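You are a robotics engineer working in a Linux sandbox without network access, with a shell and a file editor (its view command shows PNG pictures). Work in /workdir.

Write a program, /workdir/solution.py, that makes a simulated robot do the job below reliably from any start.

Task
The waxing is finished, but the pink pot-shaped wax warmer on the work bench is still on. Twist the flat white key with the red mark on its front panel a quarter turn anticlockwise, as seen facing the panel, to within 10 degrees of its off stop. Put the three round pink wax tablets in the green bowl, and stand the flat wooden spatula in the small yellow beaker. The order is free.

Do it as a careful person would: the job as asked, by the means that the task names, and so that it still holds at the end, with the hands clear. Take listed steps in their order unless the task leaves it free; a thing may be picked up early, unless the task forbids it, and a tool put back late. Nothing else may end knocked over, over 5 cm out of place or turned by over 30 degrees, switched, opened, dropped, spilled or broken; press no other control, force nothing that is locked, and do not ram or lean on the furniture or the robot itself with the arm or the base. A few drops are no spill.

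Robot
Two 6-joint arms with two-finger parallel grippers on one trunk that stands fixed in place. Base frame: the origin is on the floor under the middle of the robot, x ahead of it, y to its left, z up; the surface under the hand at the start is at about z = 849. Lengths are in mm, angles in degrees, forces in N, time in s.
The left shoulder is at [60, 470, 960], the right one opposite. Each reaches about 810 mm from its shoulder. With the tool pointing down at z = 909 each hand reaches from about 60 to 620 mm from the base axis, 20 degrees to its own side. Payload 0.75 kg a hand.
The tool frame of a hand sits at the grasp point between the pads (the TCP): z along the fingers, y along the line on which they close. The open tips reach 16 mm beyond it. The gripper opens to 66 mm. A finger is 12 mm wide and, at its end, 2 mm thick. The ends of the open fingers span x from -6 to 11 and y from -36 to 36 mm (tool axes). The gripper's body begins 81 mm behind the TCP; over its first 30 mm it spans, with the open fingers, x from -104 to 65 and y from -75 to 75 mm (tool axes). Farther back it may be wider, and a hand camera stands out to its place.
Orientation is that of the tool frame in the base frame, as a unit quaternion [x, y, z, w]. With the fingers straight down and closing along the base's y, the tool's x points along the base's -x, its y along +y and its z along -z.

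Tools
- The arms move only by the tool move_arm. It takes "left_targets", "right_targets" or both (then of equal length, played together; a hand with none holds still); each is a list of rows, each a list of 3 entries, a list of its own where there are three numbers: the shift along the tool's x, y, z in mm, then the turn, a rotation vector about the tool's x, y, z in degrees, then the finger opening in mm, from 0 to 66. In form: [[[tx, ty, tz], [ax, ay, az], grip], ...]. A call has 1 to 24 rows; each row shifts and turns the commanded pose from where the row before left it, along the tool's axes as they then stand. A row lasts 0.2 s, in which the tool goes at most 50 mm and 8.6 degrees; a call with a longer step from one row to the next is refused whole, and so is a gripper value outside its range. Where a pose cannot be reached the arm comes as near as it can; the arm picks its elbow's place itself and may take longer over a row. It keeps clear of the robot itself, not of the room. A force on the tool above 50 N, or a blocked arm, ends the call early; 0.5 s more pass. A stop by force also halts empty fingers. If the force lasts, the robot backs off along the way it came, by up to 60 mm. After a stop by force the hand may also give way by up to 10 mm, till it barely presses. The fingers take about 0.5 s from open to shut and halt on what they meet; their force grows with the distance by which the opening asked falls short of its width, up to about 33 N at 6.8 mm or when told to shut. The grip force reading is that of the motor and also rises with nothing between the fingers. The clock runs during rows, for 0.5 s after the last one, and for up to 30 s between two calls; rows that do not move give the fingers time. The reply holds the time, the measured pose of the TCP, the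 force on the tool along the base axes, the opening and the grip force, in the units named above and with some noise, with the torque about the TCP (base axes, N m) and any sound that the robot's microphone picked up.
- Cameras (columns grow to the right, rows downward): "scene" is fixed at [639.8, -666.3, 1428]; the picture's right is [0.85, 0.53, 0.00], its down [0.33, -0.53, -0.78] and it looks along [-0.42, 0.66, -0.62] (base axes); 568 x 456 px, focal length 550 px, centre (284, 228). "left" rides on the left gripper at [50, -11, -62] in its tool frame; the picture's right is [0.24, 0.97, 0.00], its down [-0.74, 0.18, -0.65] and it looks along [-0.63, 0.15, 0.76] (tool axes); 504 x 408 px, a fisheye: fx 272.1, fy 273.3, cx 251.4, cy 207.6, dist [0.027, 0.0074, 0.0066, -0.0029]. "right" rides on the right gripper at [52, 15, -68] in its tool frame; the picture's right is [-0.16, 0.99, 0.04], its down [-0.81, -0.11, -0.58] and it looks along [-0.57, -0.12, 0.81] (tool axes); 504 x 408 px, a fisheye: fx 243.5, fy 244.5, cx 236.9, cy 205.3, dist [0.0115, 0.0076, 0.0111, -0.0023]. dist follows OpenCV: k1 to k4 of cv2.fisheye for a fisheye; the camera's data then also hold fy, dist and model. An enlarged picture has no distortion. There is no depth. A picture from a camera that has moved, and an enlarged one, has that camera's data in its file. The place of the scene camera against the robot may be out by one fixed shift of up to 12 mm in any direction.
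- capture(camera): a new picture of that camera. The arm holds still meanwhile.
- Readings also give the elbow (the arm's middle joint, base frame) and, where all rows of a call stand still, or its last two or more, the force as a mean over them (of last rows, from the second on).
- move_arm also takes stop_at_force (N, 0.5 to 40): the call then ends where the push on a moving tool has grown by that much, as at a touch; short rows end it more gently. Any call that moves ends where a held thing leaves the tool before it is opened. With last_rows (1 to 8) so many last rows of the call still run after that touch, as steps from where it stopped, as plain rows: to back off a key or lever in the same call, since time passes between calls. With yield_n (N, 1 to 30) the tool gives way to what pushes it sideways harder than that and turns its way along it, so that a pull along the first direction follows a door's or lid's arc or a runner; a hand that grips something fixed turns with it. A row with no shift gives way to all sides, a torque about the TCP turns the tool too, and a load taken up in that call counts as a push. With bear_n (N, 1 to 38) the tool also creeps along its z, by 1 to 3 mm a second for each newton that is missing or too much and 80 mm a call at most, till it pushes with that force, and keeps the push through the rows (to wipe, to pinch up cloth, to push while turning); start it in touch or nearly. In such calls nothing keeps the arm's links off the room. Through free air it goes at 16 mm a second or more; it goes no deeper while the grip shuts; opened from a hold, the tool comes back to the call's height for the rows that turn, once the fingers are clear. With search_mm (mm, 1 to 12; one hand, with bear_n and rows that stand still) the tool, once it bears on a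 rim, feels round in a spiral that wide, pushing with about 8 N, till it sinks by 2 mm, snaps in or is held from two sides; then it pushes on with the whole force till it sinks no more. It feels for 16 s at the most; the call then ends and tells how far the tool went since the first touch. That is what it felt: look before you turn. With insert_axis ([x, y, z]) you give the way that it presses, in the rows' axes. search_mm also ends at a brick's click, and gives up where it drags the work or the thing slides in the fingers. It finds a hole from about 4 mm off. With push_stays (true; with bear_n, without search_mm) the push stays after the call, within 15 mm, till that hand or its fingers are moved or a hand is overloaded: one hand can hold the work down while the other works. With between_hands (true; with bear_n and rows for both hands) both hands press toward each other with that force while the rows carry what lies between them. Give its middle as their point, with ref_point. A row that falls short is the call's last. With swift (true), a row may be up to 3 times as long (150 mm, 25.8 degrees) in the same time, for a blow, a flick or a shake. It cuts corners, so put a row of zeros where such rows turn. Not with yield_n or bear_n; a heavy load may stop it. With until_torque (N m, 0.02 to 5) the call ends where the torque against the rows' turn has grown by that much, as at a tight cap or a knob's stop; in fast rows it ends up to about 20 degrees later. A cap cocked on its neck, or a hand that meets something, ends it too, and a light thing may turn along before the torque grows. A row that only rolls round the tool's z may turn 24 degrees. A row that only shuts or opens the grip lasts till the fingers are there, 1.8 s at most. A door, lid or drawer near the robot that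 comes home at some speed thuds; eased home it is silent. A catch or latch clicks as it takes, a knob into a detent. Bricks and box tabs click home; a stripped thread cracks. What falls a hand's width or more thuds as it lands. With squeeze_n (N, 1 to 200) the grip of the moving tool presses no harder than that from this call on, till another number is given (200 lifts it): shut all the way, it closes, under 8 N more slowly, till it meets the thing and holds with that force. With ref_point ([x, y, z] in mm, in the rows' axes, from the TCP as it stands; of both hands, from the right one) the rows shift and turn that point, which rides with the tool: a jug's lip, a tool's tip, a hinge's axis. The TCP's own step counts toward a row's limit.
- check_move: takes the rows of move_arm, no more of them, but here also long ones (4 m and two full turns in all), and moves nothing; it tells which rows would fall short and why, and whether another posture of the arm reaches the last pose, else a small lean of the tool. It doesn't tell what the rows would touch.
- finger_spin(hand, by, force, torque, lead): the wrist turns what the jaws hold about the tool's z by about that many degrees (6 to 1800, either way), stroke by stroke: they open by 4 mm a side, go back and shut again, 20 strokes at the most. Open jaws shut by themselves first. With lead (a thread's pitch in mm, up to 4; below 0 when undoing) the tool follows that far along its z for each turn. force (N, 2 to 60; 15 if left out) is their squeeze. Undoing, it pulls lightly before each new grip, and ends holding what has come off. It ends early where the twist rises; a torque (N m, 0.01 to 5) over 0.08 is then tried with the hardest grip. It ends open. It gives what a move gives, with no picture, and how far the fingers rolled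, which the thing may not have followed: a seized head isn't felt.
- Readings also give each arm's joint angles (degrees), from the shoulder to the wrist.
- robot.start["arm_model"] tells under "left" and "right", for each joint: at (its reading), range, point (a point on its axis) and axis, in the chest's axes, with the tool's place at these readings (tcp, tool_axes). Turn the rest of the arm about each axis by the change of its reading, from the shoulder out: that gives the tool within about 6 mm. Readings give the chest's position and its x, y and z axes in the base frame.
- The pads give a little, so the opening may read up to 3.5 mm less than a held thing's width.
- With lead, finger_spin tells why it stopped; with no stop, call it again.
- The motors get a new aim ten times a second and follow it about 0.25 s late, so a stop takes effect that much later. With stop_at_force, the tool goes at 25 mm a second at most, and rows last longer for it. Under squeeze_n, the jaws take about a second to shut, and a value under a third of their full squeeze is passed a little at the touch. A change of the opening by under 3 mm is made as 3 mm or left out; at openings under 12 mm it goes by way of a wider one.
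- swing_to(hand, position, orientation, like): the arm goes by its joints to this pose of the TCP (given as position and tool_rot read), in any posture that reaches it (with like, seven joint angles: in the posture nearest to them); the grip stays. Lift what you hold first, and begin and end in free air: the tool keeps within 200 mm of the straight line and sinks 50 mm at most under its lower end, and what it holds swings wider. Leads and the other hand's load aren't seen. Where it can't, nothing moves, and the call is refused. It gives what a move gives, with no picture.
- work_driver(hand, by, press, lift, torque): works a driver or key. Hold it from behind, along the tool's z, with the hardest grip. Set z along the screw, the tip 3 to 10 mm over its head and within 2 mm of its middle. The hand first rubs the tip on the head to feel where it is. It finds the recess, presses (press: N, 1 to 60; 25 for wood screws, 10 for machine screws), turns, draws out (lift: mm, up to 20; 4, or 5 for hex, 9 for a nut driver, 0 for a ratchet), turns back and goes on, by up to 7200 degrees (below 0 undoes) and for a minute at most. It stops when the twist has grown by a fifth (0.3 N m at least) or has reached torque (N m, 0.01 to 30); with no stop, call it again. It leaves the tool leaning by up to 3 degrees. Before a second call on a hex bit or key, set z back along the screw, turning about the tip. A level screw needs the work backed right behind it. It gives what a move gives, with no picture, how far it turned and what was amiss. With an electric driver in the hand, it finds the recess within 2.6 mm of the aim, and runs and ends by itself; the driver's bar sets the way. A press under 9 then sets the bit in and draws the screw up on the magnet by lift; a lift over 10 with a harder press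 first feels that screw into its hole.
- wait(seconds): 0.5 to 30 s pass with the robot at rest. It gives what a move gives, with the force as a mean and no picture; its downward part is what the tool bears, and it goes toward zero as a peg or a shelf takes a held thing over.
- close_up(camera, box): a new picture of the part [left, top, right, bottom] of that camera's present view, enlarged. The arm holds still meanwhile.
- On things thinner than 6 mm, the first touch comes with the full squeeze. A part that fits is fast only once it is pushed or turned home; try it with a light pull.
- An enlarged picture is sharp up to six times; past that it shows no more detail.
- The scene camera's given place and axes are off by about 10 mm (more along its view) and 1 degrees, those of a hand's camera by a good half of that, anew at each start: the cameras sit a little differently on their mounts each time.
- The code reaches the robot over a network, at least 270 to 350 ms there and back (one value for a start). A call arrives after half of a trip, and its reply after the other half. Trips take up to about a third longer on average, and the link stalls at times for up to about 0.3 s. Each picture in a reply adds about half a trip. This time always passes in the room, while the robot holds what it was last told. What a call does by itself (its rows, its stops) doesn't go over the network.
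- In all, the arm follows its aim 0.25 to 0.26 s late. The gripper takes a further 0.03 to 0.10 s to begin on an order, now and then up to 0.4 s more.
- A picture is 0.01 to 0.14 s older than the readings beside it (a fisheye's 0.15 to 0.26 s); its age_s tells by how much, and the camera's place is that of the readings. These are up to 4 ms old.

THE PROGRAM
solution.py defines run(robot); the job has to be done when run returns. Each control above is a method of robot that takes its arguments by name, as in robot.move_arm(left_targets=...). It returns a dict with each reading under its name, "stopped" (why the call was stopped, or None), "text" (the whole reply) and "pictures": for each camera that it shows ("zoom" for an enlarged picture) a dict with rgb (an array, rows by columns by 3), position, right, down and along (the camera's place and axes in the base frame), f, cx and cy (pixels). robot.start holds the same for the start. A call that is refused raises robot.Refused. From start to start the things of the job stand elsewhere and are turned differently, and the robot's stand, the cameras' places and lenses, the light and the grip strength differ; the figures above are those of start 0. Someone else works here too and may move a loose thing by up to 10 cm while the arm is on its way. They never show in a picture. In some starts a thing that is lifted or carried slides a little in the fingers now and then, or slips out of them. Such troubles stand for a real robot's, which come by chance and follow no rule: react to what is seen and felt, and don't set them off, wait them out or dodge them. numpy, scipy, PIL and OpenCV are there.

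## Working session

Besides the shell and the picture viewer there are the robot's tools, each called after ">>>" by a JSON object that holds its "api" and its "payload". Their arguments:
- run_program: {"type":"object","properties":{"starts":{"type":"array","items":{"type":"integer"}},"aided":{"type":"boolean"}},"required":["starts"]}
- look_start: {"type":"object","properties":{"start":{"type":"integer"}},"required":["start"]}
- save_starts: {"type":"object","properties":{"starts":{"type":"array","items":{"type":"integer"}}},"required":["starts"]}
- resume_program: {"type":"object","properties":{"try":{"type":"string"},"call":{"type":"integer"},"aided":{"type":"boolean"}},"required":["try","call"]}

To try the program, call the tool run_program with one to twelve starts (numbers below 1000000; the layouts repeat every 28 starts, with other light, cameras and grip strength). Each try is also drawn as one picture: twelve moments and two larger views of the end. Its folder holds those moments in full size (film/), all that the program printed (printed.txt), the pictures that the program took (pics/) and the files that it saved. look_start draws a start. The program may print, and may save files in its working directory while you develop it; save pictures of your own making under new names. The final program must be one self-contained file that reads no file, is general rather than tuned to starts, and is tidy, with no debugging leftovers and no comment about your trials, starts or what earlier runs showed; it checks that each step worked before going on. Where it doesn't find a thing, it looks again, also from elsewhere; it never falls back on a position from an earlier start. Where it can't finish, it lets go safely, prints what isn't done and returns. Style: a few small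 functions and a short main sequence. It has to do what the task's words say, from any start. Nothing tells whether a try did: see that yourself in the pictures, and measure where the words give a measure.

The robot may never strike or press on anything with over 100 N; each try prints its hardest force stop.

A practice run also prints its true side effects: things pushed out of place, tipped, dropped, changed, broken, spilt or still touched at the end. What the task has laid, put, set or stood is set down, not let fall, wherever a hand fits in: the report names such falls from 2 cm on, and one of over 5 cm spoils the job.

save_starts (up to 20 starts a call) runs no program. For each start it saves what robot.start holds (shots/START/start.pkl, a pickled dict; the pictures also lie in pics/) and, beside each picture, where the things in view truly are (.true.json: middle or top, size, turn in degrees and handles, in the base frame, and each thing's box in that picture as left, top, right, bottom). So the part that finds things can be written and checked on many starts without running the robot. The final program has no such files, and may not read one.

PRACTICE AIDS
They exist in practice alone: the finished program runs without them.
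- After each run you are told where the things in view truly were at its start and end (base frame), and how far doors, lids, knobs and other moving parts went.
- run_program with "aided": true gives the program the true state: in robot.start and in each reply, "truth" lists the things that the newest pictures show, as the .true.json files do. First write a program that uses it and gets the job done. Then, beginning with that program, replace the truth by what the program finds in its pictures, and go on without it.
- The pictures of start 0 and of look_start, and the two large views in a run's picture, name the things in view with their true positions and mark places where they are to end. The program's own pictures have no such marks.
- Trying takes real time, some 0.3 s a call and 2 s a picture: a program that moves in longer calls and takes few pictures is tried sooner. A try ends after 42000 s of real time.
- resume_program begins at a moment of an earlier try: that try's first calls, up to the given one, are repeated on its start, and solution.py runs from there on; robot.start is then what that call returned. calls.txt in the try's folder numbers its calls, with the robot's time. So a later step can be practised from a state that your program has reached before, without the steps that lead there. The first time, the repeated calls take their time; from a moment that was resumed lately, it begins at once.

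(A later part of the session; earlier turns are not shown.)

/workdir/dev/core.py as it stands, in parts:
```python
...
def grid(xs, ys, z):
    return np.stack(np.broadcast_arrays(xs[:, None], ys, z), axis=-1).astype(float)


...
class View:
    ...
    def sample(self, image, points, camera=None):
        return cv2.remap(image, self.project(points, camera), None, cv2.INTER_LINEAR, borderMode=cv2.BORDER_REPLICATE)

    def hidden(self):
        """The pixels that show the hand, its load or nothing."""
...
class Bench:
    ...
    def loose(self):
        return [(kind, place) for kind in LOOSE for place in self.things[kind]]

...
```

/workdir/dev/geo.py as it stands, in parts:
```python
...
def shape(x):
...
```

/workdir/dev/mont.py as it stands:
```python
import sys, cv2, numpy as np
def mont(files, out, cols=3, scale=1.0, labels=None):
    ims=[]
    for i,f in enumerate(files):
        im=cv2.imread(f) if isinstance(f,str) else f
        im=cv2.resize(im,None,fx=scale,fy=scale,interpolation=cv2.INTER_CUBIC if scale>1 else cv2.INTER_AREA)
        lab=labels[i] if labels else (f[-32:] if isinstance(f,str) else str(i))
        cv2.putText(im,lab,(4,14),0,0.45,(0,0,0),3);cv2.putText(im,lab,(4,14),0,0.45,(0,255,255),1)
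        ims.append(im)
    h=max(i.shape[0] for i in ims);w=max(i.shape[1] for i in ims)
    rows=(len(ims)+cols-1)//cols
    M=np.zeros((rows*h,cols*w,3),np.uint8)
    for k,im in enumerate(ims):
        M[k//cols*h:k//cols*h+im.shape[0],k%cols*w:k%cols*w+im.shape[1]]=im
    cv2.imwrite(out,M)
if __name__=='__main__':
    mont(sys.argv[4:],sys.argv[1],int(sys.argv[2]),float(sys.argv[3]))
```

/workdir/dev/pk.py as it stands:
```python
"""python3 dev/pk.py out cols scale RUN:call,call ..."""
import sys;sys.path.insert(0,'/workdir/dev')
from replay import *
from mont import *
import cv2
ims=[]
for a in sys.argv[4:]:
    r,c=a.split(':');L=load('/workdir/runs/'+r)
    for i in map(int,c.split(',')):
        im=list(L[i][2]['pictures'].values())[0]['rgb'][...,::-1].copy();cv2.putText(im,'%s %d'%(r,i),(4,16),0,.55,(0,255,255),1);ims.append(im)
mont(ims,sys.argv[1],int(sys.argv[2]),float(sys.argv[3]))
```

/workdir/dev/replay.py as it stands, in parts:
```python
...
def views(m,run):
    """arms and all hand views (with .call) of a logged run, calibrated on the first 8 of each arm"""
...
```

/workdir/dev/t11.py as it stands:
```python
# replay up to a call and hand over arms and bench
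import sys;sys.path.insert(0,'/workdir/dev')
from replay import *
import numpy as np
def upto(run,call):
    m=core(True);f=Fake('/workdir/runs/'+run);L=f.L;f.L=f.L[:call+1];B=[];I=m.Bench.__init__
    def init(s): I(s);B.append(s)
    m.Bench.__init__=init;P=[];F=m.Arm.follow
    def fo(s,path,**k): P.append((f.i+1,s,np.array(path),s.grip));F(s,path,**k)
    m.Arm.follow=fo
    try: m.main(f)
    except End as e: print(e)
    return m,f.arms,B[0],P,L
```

>>> {"api": "run_program", "payload": {"starts": [125,126,127,128,129,130,131,132,133,134,135,136]}}

```text
start 125: the program ran to its end; ended at 742 s after 369 calls; force stops 0; side effects: none; picture: runs/013_start125/film.png
truly, at the start (base frame, mm): 
truly, at the end (base frame, mm): wax warmer dial middle [576.0, -53.0, 893.0], turned to 0.0 degrees (shut 0.0, open 180.0); wax tablet middle [295.0, 184.0, 860.0], turned 83.0 degrees; mask bowl middle [293.0, 185.0, 877.0], turned 68.0 degrees; wax tablet middle [279.0, 199.0, 871.0], turned 22.0 degrees; wax tablet middle [549.0, -132.0, 856.0], turned -3.0 degrees; wooden spatula middle [354.0, -258.0, 928.0], turned -35.0 degrees; rinse beaker top [332.0, -241.0, 853.0], turned 20.0 degrees; rinse beaker middle [332.0, -241.0, 892.0], turned 20.0 degrees; lid middle [510.0, -290.0, 918.0], turned -123.0 degrees; nail tip holder middle [499.0, -438.0, 861.0], turned -56.0 degrees; bath salt jar middle [510.0, -290.0, 886.0], turned -123.0 degrees; scaled tap aerator middle [544.0, 419.0, 856.0], turned -92.0 degrees; silver bracelet middle [546.0, 489.0, 854.0], turned -92.0 degrees; ultrasonic cleaner start button middle [594.0, 382.0, 907.0], slid to -0.0 (shut 0.0, open 2.0); mouth guard middle [548.0, 359.0, 855.0], turned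 -92.0 degrees; nail lamp start button middle [625.0, -454.0, 943.0], slid to -0.0 (shut 0.0, open 2.0)
truly, parts that move: wax warmer dial turns from 0 (shut) to 180 (open) degrees: 90 at the start, -0 to 90 on the way, 0 at the end; face steamer switch turns from -12 (shut) to 12 (open) degrees: -12 at the start, -12 to -12 on the way, -12 at the end; nail lamp start button slides from 0 (shut) to 2 (open) mm: -0 at the start, -0 to -0 on the way, -0 at the end; uv steriliser start button slides from 0 (shut) to 2 (open) mm: -0 at the start, -0 to -0 on the way, -0 at the end; ultrasonic cleaner start button slides from 0 (shut) to 2 (open) mm: -0 at the start, -0 to -0 on the way, -0 at the end; uv steriliser lid turns from 0 (shut) to 105 (open) degrees: -0 at the start, -0 to -0 on the way, -0 at the end
Setback: the wax tablet is not where it was seen
Setback: there is no way to get the hand there
Setback: there is no way to get the hand there
Setback: there is no way to get the hand there
Setback: there is no way to get the hand there
Setback: there is no way to get the hand there
Setback: no wax tablet is in sight
Setback: no wax tablet is in sight
Not done: put the wax tablets in the bowl.

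start 126: the program ran to its end; ended at 385 s after 212 calls; force stops 0; side effects: none; picture: runs/013_start126/film.png
truly, at the start (base frame, mm): wax warmer dial middle [561.0, 51.0, 902.0], turned to 90.0 degrees (shut 0.0, open 180.0); wax tablet middle [316.0, 96.0, 864.0], turned -23.0 degrees; mask bowl middle [419.0, 343.0, 885.0], turned -94.0 degrees; wax tablet middle [248.0, 171.0, 864.0], turned 103.0 degrees; wax tablet middle [436.0, 89.0, 864.0], turned -17.0 degrees; wooden spatula middle [316.0, -77.0, 859.0], turned 27.0 degrees; rinse beaker top [367.0, -217.0, 862.0], turned 82.0 degrees; heated roller middle [550.0, -635.0, 887.0], turned -88.0 degrees; heated roller middle [548.0, -585.0, 887.0], turned -88.0 degrees; electric toothbrush start button middle [551.0, -855.0, 953.0], slid to -0.0 (shut 0.0, open 2.0); heated roller middle [546.0, -535.0, 887.0], turned -88.0 degrees; roller set switch middle [601.0, -653.0, 886.0], turned to -12.0 degrees (shut -12.0, open 12.0); electric toothbrush middle [569.0, -854.0, 965.0], turned -88.0 degrees; uv steriliser start button middle [599.0, 213.0, 947.0], slid to -0.0 (shut 0.0, open 2.0); heated roller middle [677.0, -600.0, 917.0], turned -88.0 degrees; comb middle [500.0, 311.0, 859.0], turned -86.0 degrees
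truly, at the end (base frame, mm): wax warmer dial middle [571.0, 55.0, 902.0], turned to 0.0 degrees (shut 0.0, open 180.0); wax tablet middle [399.0, 349.0, 878.0], turned 19.0 degrees; mask bowl middle [419.0, 343.0, 885.0], turned -94.0 degrees; wax tablet middle [420.0, 343.0, 868.0], turned 140.0 degrees; wax tablet middle [440.0, 336.0, 878.0], turned 16.0 degrees; wooden spatula middle [391.0, -234.0, 936.0], turned 143.0 degrees; rinse beaker top [369.0, -218.0, 862.0], turned 82.0 degrees; rinse beaker middle [369.0, -218.0, 900.0], turned 82.0 degrees; mouth guard middle [517.0, 465.0, 864.0], turned -88.0 degrees; scaled tap aerator middle [509.0, 525.0, 864.0], turned -88.0 degrees; comb middle [500.0, 311.0, 859.0], turned -86.0 degrees; heated roller middle [546.0, -535.0, 887.0], turned -88.0 degrees; nail tip holder middle [542.0, -315.0, 869.0], turned -88.0 degrees; silver bracelet middle [506.0, 594.0, 863.0], turned -88.0 degrees; heated roller middle [548.0, -585.0, 887.0], turned -88.0 degrees; toothbrush middle [532.0, 296.0, 865.0], turned -89.0 degrees
truly, parts that move: wax warmer dial turns from 0 (shut) to 180 (open) degrees: 90 at the start, -0 to 90 on the way, 0 at the end; electric toothbrush start button slides from 0 (shut) to 2 (open) mm: -0 at the start, -0 to -0 on the way, -0 at the end; roller set switch turns from -12 (shut) to 12 (open) degrees: -12 at the start, -12 to -12 on the way, -12 at the end; uv steriliser start button slides from 0 (shut) to 2 (open) mm: -0 at the start, -0 to -0 on the way, -0 at the end; ultrasonic cleaner start button slides from 0 (shut) to 2 (open) mm: -0 at the start, -0 to -0 on the way, -0 at the end; uv steriliser lid turns from 0 (shut) to 105 (open) degrees: -0 at the start, -0 to -0 on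 the way, -0 at the end; ultrasonic cleaner lid turns from 0 (shut) to 105 (open) degrees: -0 at the start, -0 to -0 on the way, -0 at the end; face steamer switch turns from -12 (shut) to 12 (open) degrees: -12 at the start, -12 to -12 on the way, -12 at the end

start 127: the program ran to its end; ended at 472 s after 251 calls; force stops 0; side effects: none; picture: runs/013_start127/film.png
truly, at the start (base frame, mm): wax warmer dial middle [529.0, -31.0, 898.0], turned to 90.0 degrees (shut 0.0, open 180.0); wax tablet middle [329.0, 91.0, 860.0], turned -79.0 degrees; mask bowl middle [251.0, 241.0, 882.0], turned -109.0 degrees; wax tablet middle [411.0, -15.0, 860.0], turned 82.0 degrees; wax tablet middle [277.0, -47.0, 860.0], turned 44.0 degrees; wooden spatula middle [259.0, -181.0, 855.0], turned -113.0 degrees; rinse beaker top [317.0, -388.0, 858.0], turned 45.0 degrees; lid middle [478.0, -239.0, 922.0], turned -67.0 degrees; rinse beaker middle [317.0, -388.0, 897.0], turned 45.0 degrees; bath salt jar middle [478.0, -239.0, 890.0], turned -67.0 degrees; comb middle [471.0, 215.0, 856.0], turned -85.0 degrees; uv steriliser start button middle [570.0, 129.0, 944.0], slid to -0.0 (shut 0.0, open 2.0); toothbrush middle [516.0, 217.0, 862.0], turned -90.0 degrees; steamer mask middle [634.0, -225.0, 1017.0], turned -89.0 degrees; face steamer switch middle [551.0, -218.0, 889.0], turned to -12.0 degrees (shut -12.0, open 12.0); uv steriliser middle [627.0, 205.0, 897.0], turned -89.0 degrees
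truly, at the end (base frame, mm): wax warmer dial middle [536.0, -29.0, 898.0], turned to 0.0 degrees (shut 0.0, open 180.0); wax tablet middle [251.0, 240.0, 864.0], turned -73.0 degrees; mask bowl middle [250.0, 241.0, 882.0], turned -109.0 degrees; wax tablet middle [236.0, 256.0, 874.0], turned 81.0 degrees; wax tablet middle [267.0, 226.0, 875.0], turned 57.0 degrees; wooden spatula middle [322.0, -371.0, 922.0], turned -102.0 degrees; rinse beaker top [317.0, -388.0, 858.0], turned 45.0 degrees; rinse beaker middle [317.0, -388.0, 897.0], turned 45.0 degrees; lid middle [478.0, -239.0, 922.0], turned -67.0 degrees; nail tip holder middle [496.0, -447.0, 865.0], turned -108.0 degrees; scaled tap aerator middle [488.0, 443.0, 860.0], turned -89.0 degrees; ultrasonic cleaner start button middle [539.0, 409.0, 912.0], slid to -0.0 (shut 0.0, open 2.0); silver bracelet middle [487.0, 513.0, 859.0], turned -89.0 degrees; mouth guard middle [495.0, 383.0, 860.0], turned -89.0 degrees; bath salt jar middle [478.0, -239.0, 890.0], turned -67.0 degrees; nail lamp start button middle [607.0, -425.0, 948.0], slid to -0.0 (shut 0.0, open 2.0)
truly, parts that move: wax warmer dial turns from 0 (shut) to 180 (open) degrees: 90 at the start, -0 to 90.3 on the way, 0 at the end; uv steriliser start button slides from 0 (shut) to 2 (open) mm: -0 at the start, -0 to -0 on the way, -0 at the end; face steamer switch turns from -12 (shut) to 12 (open) degrees: -12 at the start, -12 to -12 on the way, -12 at the end; ultrasonic cleaner start button slides from 0 (shut) to 2 (open) mm: -0 at the start, -0 to -0 on the way, -0 at the end; ultrasonic cleaner lid turns from 0 (shut) to 105 (open) degrees: -0 at the start, -0 to -0 on the way, -0 at the end; nail lamp start button slides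 from 0 (shut) to 2 (open) mm: -0 at the start, -0 to -0 on the way, -0 at the end; uv steriliser lid turns from 0 (shut) to 105 (open) degrees: -0 at the start, -0 to -0 on the way, -0 at the end
Setback: the spatula has slipped out of the right hand

start 128: the program ran to its end; ended at 368 s after 210 calls; force stops 0; side effects: none; picture: runs/013_start128/film.png
truly, at the start (base frame, mm): wax warmer dial middle [603.0, 12.0, 896.0], turned to 90.0 degrees (shut 0.0, open 180.0); wax tablet middle [372.0, 115.0, 859.0], turned 60.0 degrees; mask bowl middle [425.0, 236.0, 880.0], turned -14.0 degrees; wax tablet middle [327.0, 42.0, 859.0], turned 77.0 degrees; wax tablet middle [461.0, 82.0, 859.0], turned 4.0 degrees; wooden spatula middle [413.0, -176.0, 854.0], turned -121.0 degrees; rinse beaker top [358.0, -316.0, 856.0], turned -16.0 degrees; rinse beaker middle [358.0, -316.0, 895.0], turned -16.0 degrees; lid middle [579.0, -212.0, 921.0], turned -79.0 degrees; bath salt jar middle [579.0, -212.0, 889.0], turned -79.0 degrees; face steamer switch middle [643.0, -172.0, 887.0], turned to -12.0 degrees (shut -12.0, open 12.0); comb middle [525.0, 271.0, 855.0], turned -83.0 degrees; uv steriliser start button middle [629.0, 175.0, 942.0], slid to -0.0 (shut 0.0, open 2.0); steamer mask middle [726.0, -171.0, 1016.0], turned -84.0 degrees; nail tip holder middle [611.0, -355.0, 863.0], turned -84.0 degrees; toothbrush middle [567.0, 273.0, 860.0], turned -85.0 degrees
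truly, at the end (base frame, mm): wax warmer dial middle [613.0, 15.0, 896.0], turned to 0.0 degrees (shut 0.0, open 180.0); wax tablet middle [426.0, 234.0, 863.0], turned 104.0 degrees; mask bowl middle [424.0, 236.0, 880.0], turned -15.0 degrees; wax tablet middle [407.0, 247.0, 872.0], turned 95.0 degrees; wax tablet middle [438.0, 220.0, 875.0], turned -1.0 degrees; wooden spatula middle [375.0, -312.0, 921.0], turned -178.0 degrees; rinse beaker top [358.0, -316.0, 856.0], turned -16.0 degrees; rinse beaker middle [358.0, -316.0, 895.0], turned -16.0 degrees; scaled tap aerator middle [518.0, 480.0, 859.0], turned -84.0 degrees; ultrasonic cleaner start button middle [572.0, 451.0, 911.0], slid to -0.0 (shut 0.0, open 2.0); mouth guard middle [530.0, 421.0, 859.0], turned -84.0 degrees; silver bracelet middle [510.0, 550.0, 857.0], turned -84.0 degrees; comb middle [525.0, 271.0, 855.0], turned -83.0 degrees; ultrasonic cleaner lid middle [649.0, 505.0, 969.0], turned to -0.0 degrees (shut 0.0, open 105.0); lid middle [579.0, -212.0, 921.0], turned -79.0 degrees; toothbrush middle [567.0, 273.0, 860.0], turned -85.0 degrees
truly, parts that move: wax warmer dial turns from 0 (shut) to 180 (open) degrees: 90 at the start, -0 to 90 on the way, 0 at the end; face steamer switch turns from -12 (shut) to 12 (open) degrees: -12 at the start, -12 to -12 on the way, -12 at the end; uv steriliser start button slides from 0 (shut) to 2 (open) mm: -0 at the start, -0 to -0 on the way, -0 at the end; ultrasonic cleaner start button slides from 0 (shut) to 2 (open) mm: -0 at the start, -0 to -0 on the way, -0 at the end; ultrasonic cleaner lid turns from 0 (shut) to 105 (open) degrees: -0 at the start, -0 to -0 on the way, -0 at the end; uv steriliser lid turns from 0 (shut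) to 105 (open) degrees: -0 at the start, -0 to -0 on the way, -0 at the end; nail lamp start button slides from 0 (shut) to 2 (open) mm: -0 at the start, -0 to -0 on the way, -0 at the end

start 129: the program ran to its end; ended at 448 s after 243 calls; force stops 0; side effects: none; picture: runs/013_start129/film.png
truly, at the start (base frame, mm): 
truly, at the end (base frame, mm): wax warmer dial middle [564.0, -43.0, 887.0], turned to 0.3 degrees (shut 0.0, open 180.0); wax tablet middle [398.0, 222.0, 853.0], turned -166.0 degrees; mask bowl middle [402.0, 220.0, 871.0], turned -25.0 degrees; wax tablet middle [385.0, 233.0, 866.0], turned -50.0 degrees; wax tablet middle [417.0, 207.0, 862.0], turned -180.0 degrees; wooden spatula middle [398.0, -279.0, 911.0], turned 138.0 degrees; rinse beaker middle [385.0, -268.0, 885.0], turned 139.0 degrees; lid middle [519.0, -271.0, 911.0], turned -64.0 degrees; scaled tap aerator middle [518.0, 429.0, 849.0], turned -90.0 degrees; nail tip holder middle [518.0, -411.0, 855.0], turned -90.0 degrees; ultrasonic cleaner start button middle [568.0, 394.0, 901.0], slid to -0.0 (shut 0.0, open 2.0); silver bracelet middle [518.0, 499.0, 848.0], turned -90.0 degrees; mouth guard middle [523.0, 369.0, 849.0], turned -90.0 degrees; bath salt jar middle [519.0, -271.0, 879.0], turned -64.0 degrees; nail lamp start button middle [623.0, -441.0, 936.0], slid to -0.0 (shut 0.0, open 2.0); heated roller middle [513.0, -631.0, 872.0], turned -90.0 degrees
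truly, parts that move: wax warmer dial turns from 0 (shut) to 180 (open) degrees: 90 at the start, 0.3 to 90 on the way, 0.3 at the end; ultrasonic cleaner start button slides from 0 (shut) to 2 (open) mm: -0 at the start, -0 to -0 on the way, -0 at the end; face steamer switch turns from -12 (shut) to 12 (open) degrees: -12 at the start, -12 to -12 on the way, -12 at the end; nail lamp start button slides from 0 (shut) to 2 (open) mm: -0 at the start, -0 to -0 on the way, -0 at the end; uv steriliser start button slides from 0 (shut) to 2 (open) mm: -0 at the start, -0 to -0 on the way, -0 at the end; ultrasonic cleaner lid turns from 0 (shut) to 105 (open) degrees: -0 at the start, -0 to -0 on the way, -0 at the end
Setback: the wax tablet is not where it was seen

start 130: the program ran to its end; ended at 376 s after 210 calls; force stops 0; side effects: none; picture: runs/013_start130/film.png
truly, at the start (base frame, mm): wax warmer dial middle [587.0, -44.0, 885.0], turned to 90.0 degrees (shut 0.0, open 180.0); wax tablet middle [330.0, 165.0, 847.0], turned 150.0 degrees; mask bowl middle [429.0, 293.0, 868.0], turned -41.0 degrees; wax tablet middle [424.0, 156.0, 847.0], turned -35.0 degrees; wax tablet middle [450.0, 24.0, 847.0], turned 101.0 degrees; wooden spatula middle [330.0, -33.0, 842.0], turned 152.0 degrees; rinse beaker top [354.0, -369.0, 845.0], turned 9.0 degrees; heated roller middle [472.0, -720.0, 870.0], turned -96.0 degrees; heated roller middle [477.0, -670.0, 870.0], turned -96.0 degrees; heated roller middle [483.0, -621.0, 870.0], turned -96.0 degrees; roller set switch middle [520.0, -746.0, 869.0], turned to -12.0 degrees (shut -12.0, open 12.0); heated roller middle [602.0, -705.0, 900.0], turned -96.0 degrees; electric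 toothbrush middle [457.0, -940.0, 948.0], turned -96.0 degrees; heated roller middle [608.0, -655.0, 900.0], turned -96.0 degrees; roller set lid middle [632.0, -683.0, 928.0], turned to -0.0 degrees (shut 0.0, open 105.0); heated roller middle [614.0, -605.0, 900.0], turned -96.0 degrees
truly, at the end (base frame, mm): wax warmer dial middle [593.0, -42.0, 885.0], turned to 0.0 degrees (shut 0.0, open 180.0); wax tablet middle [411.0, 302.0, 859.0], turned -176.0 degrees; mask bowl middle [427.0, 292.0, 868.0], turned -40.0 degrees; wax tablet middle [433.0, 288.0, 851.0], turned -4.0 degrees; wax tablet middle [446.0, 283.0, 864.0], turned 125.0 degrees; wooden spatula middle [370.0, -378.0, 909.0], turned -24.0 degrees; rinse beaker top [354.0, -369.0, 845.0], turned 9.0 degrees; rinse beaker middle [354.0, -369.0, 883.0], turned 9.0 degrees; lid middle [504.0, -269.0, 909.0], turned -111.0 degrees; nail tip holder middle [513.0, -403.0, 852.0], turned -96.0 degrees; bath salt jar middle [504.0, -269.0, 877.0], turned -111.0 degrees; heated roller middle [483.0, -621.0, 870.0], turned -96.0 degrees; nail lamp start button middle [614.0, -444.0, 934.0], slid to -0.0 (shut 0.0, open 2.0); nail lamp middle [647.0, -448.0, 884.0], turned -96.0 degrees; heated roller middle [614.0, -605.0, 900.0], turned -96.0 degrees; face steamer switch middle [585.0, -232.0, 875.0], turned to -12.0 degrees (shut -12.0, open 12.0)
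truly, parts that move: wax warmer dial turns from 0 (shut) to 180 (open) degrees: 90 at the start, -0 to 90.1 on the way, 0 at the end; roller set switch turns from -12 (shut) to 12 (open) degrees: -12 at the start, -12 to -12 on the way, -12 at the end; roller set lid turns from 0 (shut) to 105 (open) degrees: -0 at the start, -0 to -0 on the way, -0 at the end; ultrasonic cleaner start button slides from 0 (shut) to 2 (open) mm: -0 at the start, -0 to -0 on the way, -0 at the end; uv steriliser start button slides from 0 (shut) to 2 (open) mm: -0 at the start, -0 to -0 on the way, -0 at the end; uv steriliser lid turns from 0 (shut) to 105 (open) degrees: -0 at the start, -0 to -0 on the way, -0 at the end; nail lamp start button slides from 0 (shut) to 2 (open) mm: -0 at the start, -0 to -0 on the way, -0 at the end; face steamer switch turns from -12 (shut) to 12 (open) degrees: -12 at the start, -12 to -12 on the way, -12 at the end

start 131: the program ran to its end; ended at 353 s after 209 calls; force stops 0; side effects: none; picture: runs/013_start131/film.png
truly, at the start (base frame, mm): wax warmer dial middle [564.0, -22.0, 902.0], turned to 90.0 degrees (shut 0.0, open 180.0); wax tablet middle [434.0, 196.0, 864.0], turned -49.0 degrees; mask bowl middle [290.0, 238.0, 886.0], turned 88.0 degrees; wax tablet middle [259.0, 95.0, 864.0], turned 70.0 degrees; wax tablet middle [395.0, -65.0, 864.0], turned 3.0 degrees; wooden spatula middle [269.0, -192.0, 859.0], turned 105.0 degrees; rinse beaker top [368.0, -323.0, 862.0], turned -69.0 degrees; rinse beaker middle [368.0, -323.0, 901.0], turned -69.0 degrees; lid middle [509.0, -271.0, 926.0], turned -74.0 degrees; bath salt jar middle [509.0, -271.0, 894.0], turned -74.0 degrees; comb middle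 [507.0, 241.0, 860.0], turned -89.0 degrees; face steamer switch middle [582.0, -209.0, 892.0], turned to -12.0 degrees (shut -12.0, open 12.0); uv steriliser start button middle [610.0, 138.0, 947.0], slid to -0.0 (shut 0.0, open 2.0); steamer mask middle [665.0, -218.0, 1021.0], turned -91.0 degrees; toothbrush middle [557.0, 240.0, 866.0], turned -90.0 degrees; nail tip holder middle [491.0, -405.0, 870.0], turned -39.0 degrees
truly, at the end (base frame, mm): wax warmer dial middle [574.0, -19.0, 902.0], turned to 0.0 degrees (shut 0.0, open 180.0); wax tablet middle [291.0, 235.0, 868.0], turned -57.0 degrees; mask bowl middle [290.0, 238.0, 886.0], turned 88.0 degrees; wax tablet middle [308.0, 222.0, 879.0], turned 43.0 degrees; wax tablet middle [277.0, 254.0, 877.0], turned 22.0 degrees; wooden spatula middle [389.0, -336.0, 933.0], turned -32.0 degrees; rinse beaker top [368.0, -323.0, 862.0], turned -69.0 degrees; rinse beaker middle [368.0, -323.0, 901.0], turned -69.0 degrees; nail tip holder middle [491.0, -405.0, 870.0], turned -39.0 degrees; lid middle [509.0, -271.0, 926.0], turned -74.0 degrees; scaled tap aerator middle [536.0, 453.0, 864.0], turned -91.0 degrees; bath salt jar middle [509.0, -271.0, 894.0], turned -74.0 degrees; ultrasonic cleaner start button middle [586.0, 418.0, 916.0], slid to -0.0 (shut 0.0, open 2.0); mouth guard middle [541.0, 393.0, 864.0], turned -91.0 degrees; silver bracelet middle [537.0, 523.0, 863.0], turned -91.0 degrees; heated roller middle [521.0, -607.0, 887.0], turned -91.0 degrees
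truly, parts that move: wax warmer dial turns from 0 (shut) to 180 (open) degrees: 90 at the start, -0 to 90.3 on the way, 0 at the end; face steamer switch turns from -12 (shut) to 12 (open) degrees: -12 at the start, -12 to -12 on the way, -12 at the end; uv steriliser start button slides from 0 (shut) to 2 (open) mm: -0 at the start, -0 to -0 on the way, -0 at the end; nail lamp start button slides from 0 (shut) to 2 (open) mm: -0 at the start, -0 to -0 on the way, -0 at the end; ultrasonic cleaner start button slides from 0 (shut) to 2 (open) mm: -0 at the start, -0 to -0 on the way, -0 at the end; uv steriliser lid turns from 0 (shut) to 105 (open) degrees: -0 at the start, -0 to -0 on the way, -0 at the end; ultrasonic cleaner lid turns from 0 (shut) to 105 (open) degrees: -0 at the start, -0 to -0 on the way, -0 at the end

start 132: the program ran to its end; ended at 392 s after 213 calls; force stops 0; side effects: none; picture: runs/013_start132/film.png
truly, at the start (base frame, mm): wax warmer dial middle [598.0, 9.0, 886.0], turned to 90.0 degrees (shut 0.0, open 180.0); wax tablet middle [482.0, 138.0, 848.0], turned -176.0 degrees; mask bowl middle [405.0, 261.0, 870.0], turned 70.0 degrees; wax tablet middle [360.0, 141.0, 848.0], turned -52.0 degrees; wax tablet middle [366.0, 17.0, 848.0], turned 138.0 degrees; wooden spatula middle [371.0, -87.0, 843.0], turned -35.0 degrees; rinse beaker top [450.0, -271.0, 846.0], turned -9.0 degrees; rinse beaker middle [450.0, -271.0, 884.0], turned -9.0 degrees; lid middle [553.0, -227.0, 910.0], turned -117.0 degrees; comb middle [556.0, 270.0, 844.0], turned -87.0 degrees; bath salt jar middle [553.0, -227.0, 878.0], turned -117.0 degrees; uv steriliser start button middle [652.0, 166.0, 931.0], slid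 to -0.0 (shut 0.0, open 2.0); toothbrush middle [601.0, 255.0, 849.0], turned -96.0 degrees; face steamer switch middle [607.0, -179.0, 876.0], turned to -12.0 degrees (shut -12.0, open 12.0); nail tip holder middle [499.0, -374.0, 854.0], turned -122.0 degrees; steamer mask middle [689.0, -192.0, 1005.0], turned -93.0 degrees
truly, at the end (base frame, mm): wax warmer dial middle [609.0, 8.0, 886.0], turned to 0.0 degrees (shut 0.0, open 180.0); wax tablet middle [420.0, 248.0, 864.0], turned -166.0 degrees; mask bowl middle [403.0, 260.0, 870.0], turned 68.0 degrees; wax tablet middle [385.0, 272.0, 862.0], turned 10.0 degrees; wax tablet middle [402.0, 259.0, 852.0], turned 160.0 degrees; wooden spatula middle [462.0, -284.0, 910.0], turned 131.0 degrees; rinse beaker top [450.0, -271.0, 846.0], turned -9.0 degrees; rinse beaker middle [450.0, -271.0, 884.0], turned -9.0 degrees; nail tip holder middle [499.0, -374.0, 854.0], turned -122.0 degrees; heated roller middle [525.0, -573.0, 871.0], turned -93.0 degrees; heated roller middle [522.0, -623.0, 871.0], turned -93.0 degrees; lid middle [553.0, -227.0, 910.0], turned -117.0 degrees; mouth guard middle [596.0, 425.0, 848.0], turned -93.0 degrees; comb middle [556.0, 270.0, 844.0], turned -87.0 degrees; scaled tap aerator middle [594.0, 485.0, 848.0], turned -93.0 degrees; nail lamp start button middle [647.0, -390.0, 935.0], slid to -0.0 (shut 0.0, open 2.0)
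truly, parts that move: wax warmer dial turns from 0 (shut) to 180 (open) degrees: 90 at the start, 0 to 90 on the way, 0 at the end; uv steriliser start button slides from 0 (shut) to 2 (open) mm: -0 at the start, -0 to -0 on the way, -0 at the end; face steamer switch turns from -12 (shut) to 12 (open) degrees: -12 at the start, -12 to -12 on the way, -12 at the end; ultrasonic cleaner start button slides from 0 (shut) to 2 (open) mm: -0 at the start, -0 to -0 on the way, -0 at the end; nail lamp start button slides from 0 (shut) to 2 (open) mm: -0 at the start, -0 to -0 on the way, -0 at the end; uv steriliser lid turns from 0 (shut) to 105 (open) degrees: -0 at the start, -0 to -0 on the way, -0 at the end

start 133: the program ran to its end; ended at 676 s after 369 calls; force stops 0; side effects: none; picture: runs/013_start133/film.png
truly, at the start (base frame, mm): wax warmer dial middle [609.0, 44.0, 895.0], turned to 90.0 degrees (shut 0.0, open 180.0); wax tablet middle [531.0, 74.0, 857.0], turned -1.0 degrees; mask bowl middle [429.0, 274.0, 879.0], turned 18.0 degrees; wax tablet middle [325.0, 119.0, 857.0], turned -89.0 degrees; wax tablet middle [299.0, 52.0, 857.0], turned 124.0 degrees; wooden spatula middle [311.0, -74.0, 852.0], turned -71.0 degrees; rinse beaker top [413.0, -313.0, 855.0], turned -69.0 degrees; rinse beaker middle [413.0, -313.0, 894.0], turned -69.0 degrees; lid middle [590.0, -172.0, 919.0], turned -85.0 degrees; bath salt jar middle [590.0, -172.0, 887.0], turned -85.0 degrees; comb middle [533.0, 294.0, 853.0], turned -82.0 degrees; uv steriliser start button middle [638.0, 207.0, 940.0], slid to -0.0 (shut 0.0, open 2.0); face steamer switch middle [645.0, -141.0, 885.0], turned to -12.0 degrees (shut -12.0, open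 12.0); toothbrush middle [578.0, 297.0, 858.0], turned -87.0 degrees
truly, at the end (base frame, mm): wax warmer dial middle [616.0, 47.0, 895.0], turned to 0.0 degrees (shut 0.0, open 180.0); wax tablet middle [410.0, 283.0, 871.0], turned 30.0 degrees; mask bowl middle [429.0, 274.0, 879.0], turned 18.0 degrees; wax tablet middle [428.0, 271.0, 861.0], turned -49.0 degrees; wax tablet middle [447.0, 264.0, 873.0], turned 157.0 degrees; wooden spatula middle [424.0, -327.0, 919.0], turned -51.0 degrees; rinse beaker top [413.0, -313.0, 855.0], turned -69.0 degrees; rinse beaker middle [413.0, -313.0, 894.0], turned -69.0 degrees; scaled tap aerator middle [534.0, 514.0, 857.0], turned -85.0 degrees; mouth guard middle [544.0, 455.0, 857.0], turned -85.0 degrees; ultrasonic cleaner start button middle [587.0, 484.0, 909.0], slid to -0.0 (shut 0.0, open 2.0); comb middle [533.0, 294.0, 853.0], turned -82.0 degrees; toothbrush middle [578.0, 297.0, 858.0], turned -87.0 degrees; ultrasonic cleaner lid middle [666.0, 536.0, 967.0], turned to -0.0 degrees (shut 0.0, open 105.0); nail tip holder middle [608.0, -323.0, 862.0], turned -85.0 degrees; heated roller middle [623.0, -542.0, 880.0], turned -85.0 degrees
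truly, parts that move: wax warmer dial turns from 0 (shut) to 180 (open) degrees: 90 at the start, -0 to 90.3 on the way, 0 at the end; uv steriliser start button slides from 0 (shut) to 2 (open) mm: -0 at the start, -0 to -0 on the way, -0 at the end; face steamer switch turns from -12 (shut) to 12 (open) degrees: -12 at the start, -12 to -12 on the way, -12 at the end; ultrasonic cleaner lid turns from 0 (shut) to 105 (open) degrees: -0 at the start, -0 to -0 on the way, -0 at the end; ultrasonic cleaner start button slides from 0 (shut) to 2 (open) mm: -0 at the start, -0 to -0 on the way, -0 at the end; uv steriliser lid turns from 0 (shut) to 105 (open) degrees: -0 at the start, -0 to -0 on the way, -0 at the end; nail lamp start button slides from 0 (shut) to 2 (open) mm: -0 at the start, -0 to -0 on the way, -0 at the end
Setback: the fingers have missed the wax tablet
Setback: the fingers have missed the wax tablet
Setback: the fingers have missed the wax tablet
Setback: the spatula is not where it was seen

start 134: the program ran to its end; ended at 370 s after 211 calls; force stops 0; side effects: none; picture: runs/013_start134/film.png
truly, at the start (base frame, mm): wax warmer dial middle [558.0, 3.0, 888.0], turned to 90.0 degrees (shut 0.0, open 180.0); wax tablet middle [461.0, 37.0, 851.0], turned 37.0 degrees; mask bowl middle [300.0, 335.0, 872.0], turned -162.0 degrees; wax tablet middle [290.0, 36.0, 851.0], turned -159.0 degrees; wax tablet middle [380.0, -120.0, 851.0], turned 55.0 degrees; wooden spatula middle [282.0, -67.0, 846.0], turned -50.0 degrees; rinse beaker middle [303.0, -248.0, 887.0], turned -172.0 degrees; lid middle [478.0, -230.0, 913.0], turned -92.0 degrees; bath salt jar middle [478.0, -230.0, 881.0], turned -92.0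 degrees; uv steriliser start button middle [605.0, 162.0, 934.0], slid to -0.0 (shut 0.0, open 2.0); comb middle [516.0, 269.0, 846.0], turned 87.0 degrees; toothbrush middle [548.0, 252.0, 852.0], turned -94.0 degrees; face steamer switch middle [573.0, -185.0, 879.0], turned to -12.0 degrees (shut -12.0, open 12.0); uv steriliser middle [665.0, 235.0, 887.0], turned -91.0 degrees; nail tip holder middle [500.0, -354.0, 856.0], turned -120.0 degrees; steamer mask middle [655.0, -195.0, 1008.0], turned -91.0 degrees
truly, at the end (base frame, mm): wax warmer dial middle [567.0, 8.0, 888.0], turned to 0.0 degrees (shut 0.0, open 180.0); wax tablet middle [283.0, 344.0, 865.0], turned 71.0 degrees; mask bowl middle [302.0, 333.0, 872.0], turned -162.0 degrees; wax tablet middle [321.0, 323.0, 864.0], turned -121.0 degrees; wax tablet middle [302.0, 334.0, 855.0], turned 73.0 degrees; wooden spatula middle [321.0, -248.0, 913.0], turned -1.0 degrees; rinse beaker middle [303.0, -248.0, 887.0], turned -172.0 degrees; lid middle [478.0, -230.0, 913.0], turned -92.0 degrees; nail tip holder middle [500.0, -354.0, 856.0], turned -120.0 degrees; heated roller middle [507.0, -581.0, 873.0], turned -91.0 degrees; bath salt jar middle [478.0, -230.0, 881.0], turned -92.0 degrees; scaled tap aerator middle [535.0, 478.0, 851.0], turned -91.0 degrees; mouth guard middle [539.0, 418.0, 850.0], turned -91.0 degrees; nail lamp start button middle [621.0, -394.0, 938.0], slid to -0.0 (shut 0.0, open 2.0); heated roller middle [506.0, -631.0, 873.0], turned -91.0 degrees; silver bracelet middle [537.0, 548.0, 849.0], turned -91.0 degrees
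truly, parts that move: wax warmer dial turns from 0 (shut) to 180 (open) degrees: 90 at the start, -0 to 90 on the way, 0 at the end; uv steriliser start button slides from 0 (shut) to 2 (open) mm: -0 at the start, -0 to -0 on the way, -0 at the end; face steamer switch turns from -12 (shut) to 12 (open) degrees: -12 at the start, -12 to -12 on the way, -12 at the end; ultrasonic cleaner start button slides from 0 (shut) to 2 (open) mm: -0 at the start, -0 to -0 on the way, -0 at the end; nail lamp start button slides from 0 (shut) to 2 (open) mm: -0 at the start, -0 to -0 on the way, -0 at the end; uv steriliser lid turns from 0 (shut) to 105 (open) degrees: -0 at the start, -0 to -0 on the way, -0 at the end; ultrasonic cleaner lid turns from 0 (shut) to 105 (open) degrees: -0 at the start, -0 to -0 on the way, -0 at the end

start 135: the program ran to its end; ended at 427 s after 239 calls; force stops 0; side effects: none; picture: runs/013_start135/film.png
truly, at the start (base frame, mm): 
truly, at the end (base frame, mm): wax warmer dial middle [604.0, 7.0, 891.0], turned to 0.0 degrees (shut 0.0, open 180.0); wax tablet middle [365.0, 323.0, 867.0], turned -45.0 degrees; mask bowl middle [387.0, 318.0, 875.0], turned 81.0 degrees; wax tablet middle [406.0, 310.0, 867.0], turned 33.0 degrees; wax tablet middle [385.0, 318.0, 857.0], turned 72.0 degrees; wooden spatula middle [489.0, -147.0, 915.0], turned 4.0 degrees; rinse beaker top [471.0, -148.0, 851.0], turned -168.0 degrees; nail tip holder middle [515.0, -370.0, 858.0], turned -37.0 degrees; lid middle [528.0, -257.0, 915.0], turned -121.0 degrees; heated roller middle [525.0, -578.0, 876.0], turned -93.0 degrees; bath salt jar middle [528.0, -257.0, 883.0], turned -121.0 degrees; heated roller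 middle [523.0, -628.0, 876.0], turned -93.0 degrees; nail lamp start button middle [644.0, -393.0, 940.0], slid to -0.0 (shut 0.0, open 2.0); scaled tap aerator middle [580.0, 481.0, 853.0], turned -93.0 degrees; rinse beaker middle [471.0, -148.0, 889.0], turned -168.0 degrees; mouth guard middle [582.0, 421.0, 853.0], turned -93.0 degrees
truly, parts that move: wax warmer dial turns from 0 (shut) to 180 (open) degrees: 90 at the start, 0 to 90 on the way, 0 at the end; face steamer switch turns from -12 (shut) to 12 (open) degrees: -12 at the start, -12 to -12 on the way, -12 at the end; ultrasonic cleaner start button slides from 0 (shut) to 2 (open) mm: -0 at the start, -0 to -0 on the way, -0 at the end; nail lamp start button slides from 0 (shut) to 2 (open) mm: -0 at the start, -0 to -0 on the way, -0 at the end; uv steriliser start button slides from 0 (shut) to 2 (open) mm: -0 at the start, -0 to -0 on the way, -0 at the end
Setback: the wax tablet is not where it was seen

start 136: the program ran to its end; ended at 375 s after 211 calls; force stops 0; side effects: none; picture: runs/013_start136/film.png
truly, at the start (base frame, mm): 
truly, at the end (base frame, mm): wax warmer dial middle [569.0, -12.0, 885.0], turned to 0.0 degrees (shut 0.0, open 180.0); wax tablet middle [411.0, 197.0, 861.0], turned -102.0 degrees; mask bowl middle [395.0, 210.0, 869.0], turned 57.0 degrees; wax tablet middle [394.0, 211.0, 851.0], turned -62.0 degrees; wax tablet middle [379.0, 222.0, 863.0], turned -40.0 degrees; wooden spatula middle [372.0, -331.0, 909.0], turned -36.0 degrees; rinse beaker top [357.0, -321.0, 845.0], turned 43.0 degrees; rinse beaker middle [357.0, -321.0, 884.0], turned 43.0 degrees; lid middle [505.0, -236.0, 909.0], turned -77.0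 degrees; nail tip holder middle [527.0, -379.0, 852.0], turned -90.0 degrees; scaled tap aerator middle [529.0, 461.0, 847.0], turned -90.0 degrees; ultrasonic cleaner start button middle [579.0, 426.0, 899.0], slid to -0.0 (shut 0.0, open 2.0); mouth guard middle [534.0, 401.0, 847.0], turned -90.0 degrees; bath salt jar middle [505.0, -236.0, 877.0], turned -77.0 degrees; heated roller middle [522.0, -599.0, 870.0], turned -90.0 degrees; silver bracelet middle [529.0, 531.0, 846.0], turned -90.0 degrees
truly, parts that move: wax warmer dial turns from 0 (shut) to 180 (open) degrees: 90 at the start, 0 to 90 on the way, 0 at the end; ultrasonic cleaner start button slides from 0 (shut) to 2 (open) mm: -0 at the start, -0 to -0 on the way, -0 at the end; face steamer switch turns from -12 (shut) to 12 (open) degrees: -12 at the start, -12 to -12 on the way, -12 at the end; nail lamp start button slides from 0 (shut) to 2 (open) mm: -0 at the start, -0 to -0 on the way, -0 at the end; uv steriliser start button slides from 0 (shut) to 2 (open) mm: -0 at the start, -0 to -0 on the way, -0 at the end; uv steriliser lid turns from 0 (shut) to 105 (open) degrees: -0 at the start, -0 to -0 on the way, -0 at the end
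```

```bash
cd /workdir; grep -nE "PRINT|level|tablet|choose X|width|stow" runs/013_start125/notes.txt | cut -c1-150 | head -80; echo; sed -n '1,/switch_off/p' runs/013_start133/notes.txt | grep -E "PRINT|level|tablet [01]\.[5-90]|width|touch|choose 0|choose .* \[.*-9[0-5]|lower \[20" | cut -c1-170 | head -60
```

```text
2:[52] level 849.8021710932971 [ 0.5 -0.3  0.6 -1.5 -1.3  3.   0.3  0.3 -0.2  0.7  4.7 -9.2] [ 0.9  0.4 -0.3 -2.8 -0.8 -3.7 -0.3 -0.3  0.2  4.7 -4.5 -
7:[52]    find wax tablet 0.85 [477.8 -95.5 849.8] 0.0
8:[52]    find wax tablet 0.85 [463.7  83.5 849.8] 0.0
9:[52]    find wax tablet 0.77 [309.5   6.8 849.8] 0.0
10:[52]    find wax tablet 0.37 [ 523.5 -472.3  849.8] 0.0
11:[52]    find wax tablet 0.34 [592.  -87.2 849.8] 0.0
12:[52] stow_tablets
13:[52]    choose X
16:[56]    find wax tablet 0.01 [492.8 -85.4 849.8] 0.0
17:[56] PRINT Setback: the wax tablet is not where it was seen
24:[83]    find wax tablet 0.90 [462.8  82.5 849.8] 0.0
25:[83]    find wax tablet 0.72 [ 549.5 -132.8  849.8] 0.0
26:[83]    find wax tablet 0.68 [309.9   6.1 849.8] 0.0
27:[83]    find wax tablet 0.41 [ 490.2 -420.   849.8] 0.0
28:[83]    find wax tablet 0.42 [ 525.  -469.3  849.8] 0.0
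29:[83] stow_tablets
33:[86]    find wax tablet 1.00 [464.6  85.6 849.8] 0.0
37:[90]    find wax tablet 1.00 [464.6  85.1 849.8] 0.0
41:[96]    width 37.4 15.0
49:[113]    choose X
50:[114]    choose X
51:[114] PRINT Setback: there is no way to get the hand there
58:[140]    find wax tablet 0.79 [297.5 182.2 849.8] 0.0
59:[140]    find wax tablet 0.69 [309.9   6.2 849.8] 0.0
60:[140]    find wax tablet 0.75 [ 549.6 -132.5  849.8] 0.0
61:[140]    find wax tablet 0.44 [ 524.7 -469.3  849.8] 0.0
62:[140]    find wax tablet 0.41 [ 489.6 -420.   849.8] 0.0
63:[140] stow_tablets
68:[144]    find wax tablet 1.00 [309.4   9.1 849.8] 0.0
73:[148]    find wax tablet 1.00 [309.4   8.9 849.8] 0.0
78:[155]    width 37.4 12.9
86:[172]    choose X
87:[173]    choose X
88:[173] PRINT Setback: there is no way to get the hand there
95:[199]    find wax tablet 0.59 [295.7 183.4 849.8] 0.0
96:[199]    find wax tablet 0.73 [ 549.4 -132.8  849.8] 0.0
97:[199]    find wax tablet 0.43 [ 524.6 -469.6  849.8] 0.0
98:[199]    find wax tablet 0.42 [ 490.5 -419.7  849.8] 0.0
99:[199]    find wax tablet 0.36 [592.  -88.8 849.8] 0.0
100:[199] stow_tablets
101:[199]    choose X
102:[199]    choose X
103:[199] PRINT Setback: there is no way to get the hand there
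110:[225]    find wax tablet 0.60 [295.9 183.5 849.8] 0.0
111:[225]    find wax tablet 0.73 [ 549.4 -132.6  849.8] 0.0
112:[225]    find wax tablet 0.43 [ 524.8 -469.4  849.8] 0.0
113:[225]    find wax tablet 0.40 [ 490.  -419.8  849.8] 0.0
114:[225]    find wax tablet 0.35 [ 607.  -380.2  849.8] 0.0
115:[225] stow_tablets
116:[225]    choose X
117:[225]    choose X
118:[225] PRINT Setback: there is no way to get the hand there
125:[251]    find wax tablet 0.60 [295.8 183.5 849.8] 0.0
126:[251]    find wax tablet 0.75 [ 549.6 -132.5  849.8] 0.0
127:[251]    find wax tablet 0.43 [ 524.2 -469.5  849.8] 0.0
128:[251]    find wax tablet 0.40 [ 489.5 -419.8  849.8] 0.0
129:[251]    find wax tablet 0.35 [ 605.8 -381.5  849.8] 0.0
130:[251] stow_tablets
131:[251]    choose X
132:[251]    choose X
133:[251] PRINT Setback: there is no way to get the hand there
140:[277]    find wax tablet 0.59 [296.2 183.5 849.8] 0.0
141:[277]    find wax tablet 0.44 [ 524.9 -469.6  849.8] 0.0
142:[277]    find wax tablet 0.41 [ 490.5 -419.7  849.8] 0.0
143:[277]    find wax tablet 0.35 [ 606.3 -380.4  849.8] 0.0
144:[277]    find wax tablet 0.34 [591.9 -89.5 849.8] 0.0
145:[277] stow_tablets
146:[277] PRINT Setback: no wax tablet is in sight
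153:[303]    find wax tablet 0.59 [296.  183.5 849.8] 0.0
154:[303]    find wax tablet 0.43 [ 524.6 -469.5  849.8] 0.0
155:[303]    find wax tablet 0.40 [ 490.  -419.8  849.8] 0.0
156:[303]    find wax tablet 0.35 [592.9 -91.6 849.8] 0.0
157:[303]    find wax tablet 0.33 [ 605.7 -381.3  849.8] 0.0
158:[303] stow_tablets
159:[303] PRINT Setback: no wax tablet is in sight
160:[303] PRINT Not done: put the wax tablets in the bowl.
169:[317]    width 9.0 15.7
188:[343]    width 16.9 33.0

[52] level 854.2461038760647 [-0.4 -0.3 -0.   1.3  1.1 -2.3  0.2 -0.8 -1.7  3.   3.5 -6.4] [ 1.  -0.1 -0.4 -3.1  1.1 -1.6 -0.2  0.8  1.7 -2.6 -4.9  5.2]
[52]    find wax tablet 0.89 [321.5 120.3 854.2] 0.0
[52]    find wax tablet 0.83 [295.4  55.  854.2] 0.0
[52]    find wax tablet 0.82 [526.9  74.9 854.2] 0.0
[55]    find wax tablet 1.00 [320.7 121.9 854.2] 0.0
[59]    find wax tablet 1.00 [321.  121.5 854.2] 0.0
[59]    choose 0 left slack 44 gap 21/75 [-52.8  34.6  83.7  -1.3  60.9  17.3] [   0.   -0. -100.]
[63]    lower [20, 10, 4, 1] [-0.2 -1.5 -1. ] [-0.7 -0.3  1. ] [-0.1 -0.1 -0.2] [-0.1  0.4 -1.1] [-0.8, 2.0, 3.9]
[64]    touch 6 -2.7 [2.0, -2.6, 16.6]
[65]    touch 9 -2.7 [0.3, 0.1, 20.3]
[66]    width 37.8 15.0
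[67]    choose 0 left slack 32 gap 33/84 [-27.8  30.2  88.8  -1.3  60.2   2.4] [   0.   -0. -100.]
[83]    choose 0 left slack 37 gap 34/75 [-60.   41.8  71.5  -1.3  65.9   2.4] [   0.   -0. -100.]
[83]    choose 0 left slack 37 gap 34/75 [-60.   41.8  71.5  -1.3  65.9   2.4] [   0.   -0. -100.]
[86]    find wax tablet 1.00 [294.3  55.3 854.2] 0.0
[86]    choose 0 left slack 37 gap 34/75 [-60.1  41.6  71.7  -1.3  65.8   2.4] [   0.   -0. -100.]
[90]    find wax tablet 1.00 [294.3  54.8 854.2] 0.0
[90]    choose 0 left slack 37 gap 34/75 [-60.2  41.7  71.6  -1.3  65.9   2.4] [   0.   -0. -100.]
[94]    lower [20, 10, 4, 1] [ 0.6 -0.3  0.7] [ 0.2  0.3 -0.6] [-0.1 -0.3  0.5] [ 0.3 -0.7 -1. ] [0.4, -0.9, 5.5]
[95]    touch 6 -2.2 [1.1, -0.3, 7.5]
[96]    touch 9 -2.3 [1.6, -1.2, 14.8]
[97]    width 49.4 13.5
[98] PRINT Setback: the fingers have missed the wax tablet
[125]    find wax tablet 0.93 [424.4 270.8 854.2] 0.0
[125]    find wax tablet 0.85 [526.7  74.4 854.2] 0.0
[125]    find wax tablet 0.76 [295.3  56.2 854.2] 0.0
[128]    find wax tablet 1.00 [525.7  77.7 854.2] 0.0
[132]    find wax tablet 1.00 [525.6  77.1 854.2] 0.0
[136]    lower [20, 10, 4, 1] [-0.2 -1.1 -0.2] [-0.1 -0.8 -0.2] [-0.8 -0.6 -3. ] [-0.5  0.6 -0.9] [-16.3, 12.9, 0.2]
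[137]    touch 6 -0.6 [6.2, -4.5, 12.2]
[138]    width 37.4 14.4
[155]    choose 0 left slack 37 gap 37/75 [-60.   41.6  71.8  -1.3  65.8   2.4] [   0.   -0. -100.]
[155]    choose 0 left slack 37 gap 37/75 [-60.   41.6  71.8  -1.3  65.8   2.4] [   0.   -0. -100.]
[158]    find wax tablet 1.00 [294.5  55.4 854.2] 0.0
[158]    choose 0 left slack 37 gap 37/75 [-60.1  41.6  71.7  -1.3  65.8   2.4] [   0.   -0. -100.]
[162]    find wax tablet 1.00 [294.4  54.9 854.2] 0.0
[162]    choose 0 left slack 37 gap 36/75 [-60.2  41.7  71.6  -1.3  65.9   2.3] [   0.   -0. -100.]
[166]    lower [20, 10, 4, 1] [ 1.1 -0.4  0.3] [-0.5  2.3 -0.2] [-1.2  0.  -1.7] [-0.4 -0.5 -0.4] [-0.5, -0.1, 5.2]
[167]    touch 6 -2.9 [1.9, -3.1, 10.2]
[168]    touch 9 -2.9 [-2.5, 2.6, 12.7]
[169]    width 48.1 13.0
[170] PRINT Setback: the fingers have missed the wax tablet
[197]    find wax tablet 0.73 [423.4 272.1 854.2] 0.0
[197]    find wax tablet 0.75 [295.2  56.3 854.2] 0.0
[197]    choose 0 left slack 37 gap 37/75 [-60.   41.6  71.9  -1.3  65.8   2.4] [   0.   -0. -100.]
[197]    choose 0 left slack 37 gap 37/75 [-60.   41.6  71.9  -1.3  65.8   2.4] [   0.   -0. -100.]
[200]    find wax tablet 1.00 [294.3  55.4 854.2] 0.0
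[200]    choose 0 left slack 37 gap 37/75 [-60.1  41.6  71.8  -1.3  65.8   2.4] [   0.   -0. -100.]
[204]    find wax tablet 1.00 [294.   54.7 854.2] 0.0
[204]    choose 0 left slack 37 gap 36/75 [-60.2  41.7  71.6  -1.3  65.9   2.3] [   0.   -0. -100.]
[208]    lower [20, 10, 4, 1] [ 0.4 -1.9  0.2] [-1.   0.3 -0.4] [ 0.6 -0.2  0. ] [ 0.2  0.4 -0.7] [1.3, -2.4, 6.4]
[209]    touch 6 -2.7 [4.7, -7.1, 15.3]
[210]    touch 9 -2.7 [2.0, -6.0, 19.2]
[211]    width 49.6 15.1
[212] PRINT Setback: the fingers have missed the wax tablet
[239]    find wax tablet 0.73 [423.6 271.8 854.2] 0.0
[239]    find wax tablet 0.75 [295.7  55.9 854.2] 0.0
[239]    choose 0 left slack 37 gap 37/75 [-60.   41.7  71.7  -1.3  65.8   2.4] [   0.   -0. -100.]
[239]    choose 0 left slack 37 gap 37/75 [-60.   41.7  71.7  -1.3  65.8   2.4] [   0.   -0. -100.]
[242]    find wax tablet 1.00 [294.3  55.6 854.2] 0.0
```

```bash
cd /workdir; cat > dev/t15.py <<'E'
import sys;sys.path.insert(0,'/workdir/dev')
from t11 import *
import cv2
m,arms,b,P,L=upto(sys.argv[1],int(sys.argv[2]))
_,S,V,_=views(m,'/workdir/runs/'+sys.argv[1])
G=m.grid(np.arange(150,800,2.),np.arange(-560,561,2.),b.level)
im=np.nanmedian([v.sample(np.where(v.hidden()[...,None],np.nan,v.rgb.astype(np.float32)),G) for v in S],axis=0)
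im=np.nan_to_num(im).astype(np.uint8)[...,::-1].copy()
h=cv2.applyColorMap(cv2.resize(b.heights,im.shape[1::-1],interpolation=0),cv2.COLORMAP_TURBO)
for I in(im,h):
    for y,x in zip(m.YS,b.front): cv2.circle(I,(int((y+560)/2),int((x-150)/2)),1,(0,0,255),-1)
    for k,p in b.loose(): cv2.circle(I,(int((p[1,3]+560)/2),int((p[0,3]-150)/2)),k.width//4,(255,255,255),1)
cv2.imwrite(sys.argv[3],np.hstack([im[::-1,::-1],h[::-1,::-1]]))
E
python3 dev/t15.py 013_start125 83 view/a.png 2>/dev/null & python3 dev/t15.py 013_start133 53 view/b.png 2>/dev/null; wait; python3 dev/pk.py view/c.png 2 1.113 013_start125:56 013_start133:90; python3 -c "
import cv2,numpy as np
I=[cv2.imread('view/%s.png'%c) for c in 'abc'];w=min(i.shape[1] for i in I);cv2.imwrite('view/k.png',np.vstack([i[:,:w] for i in I]))"
```

```text
diverged at 54: move_arm
Setback: the wax tablet is not where it was seen
diverged at 84: move_arm
```

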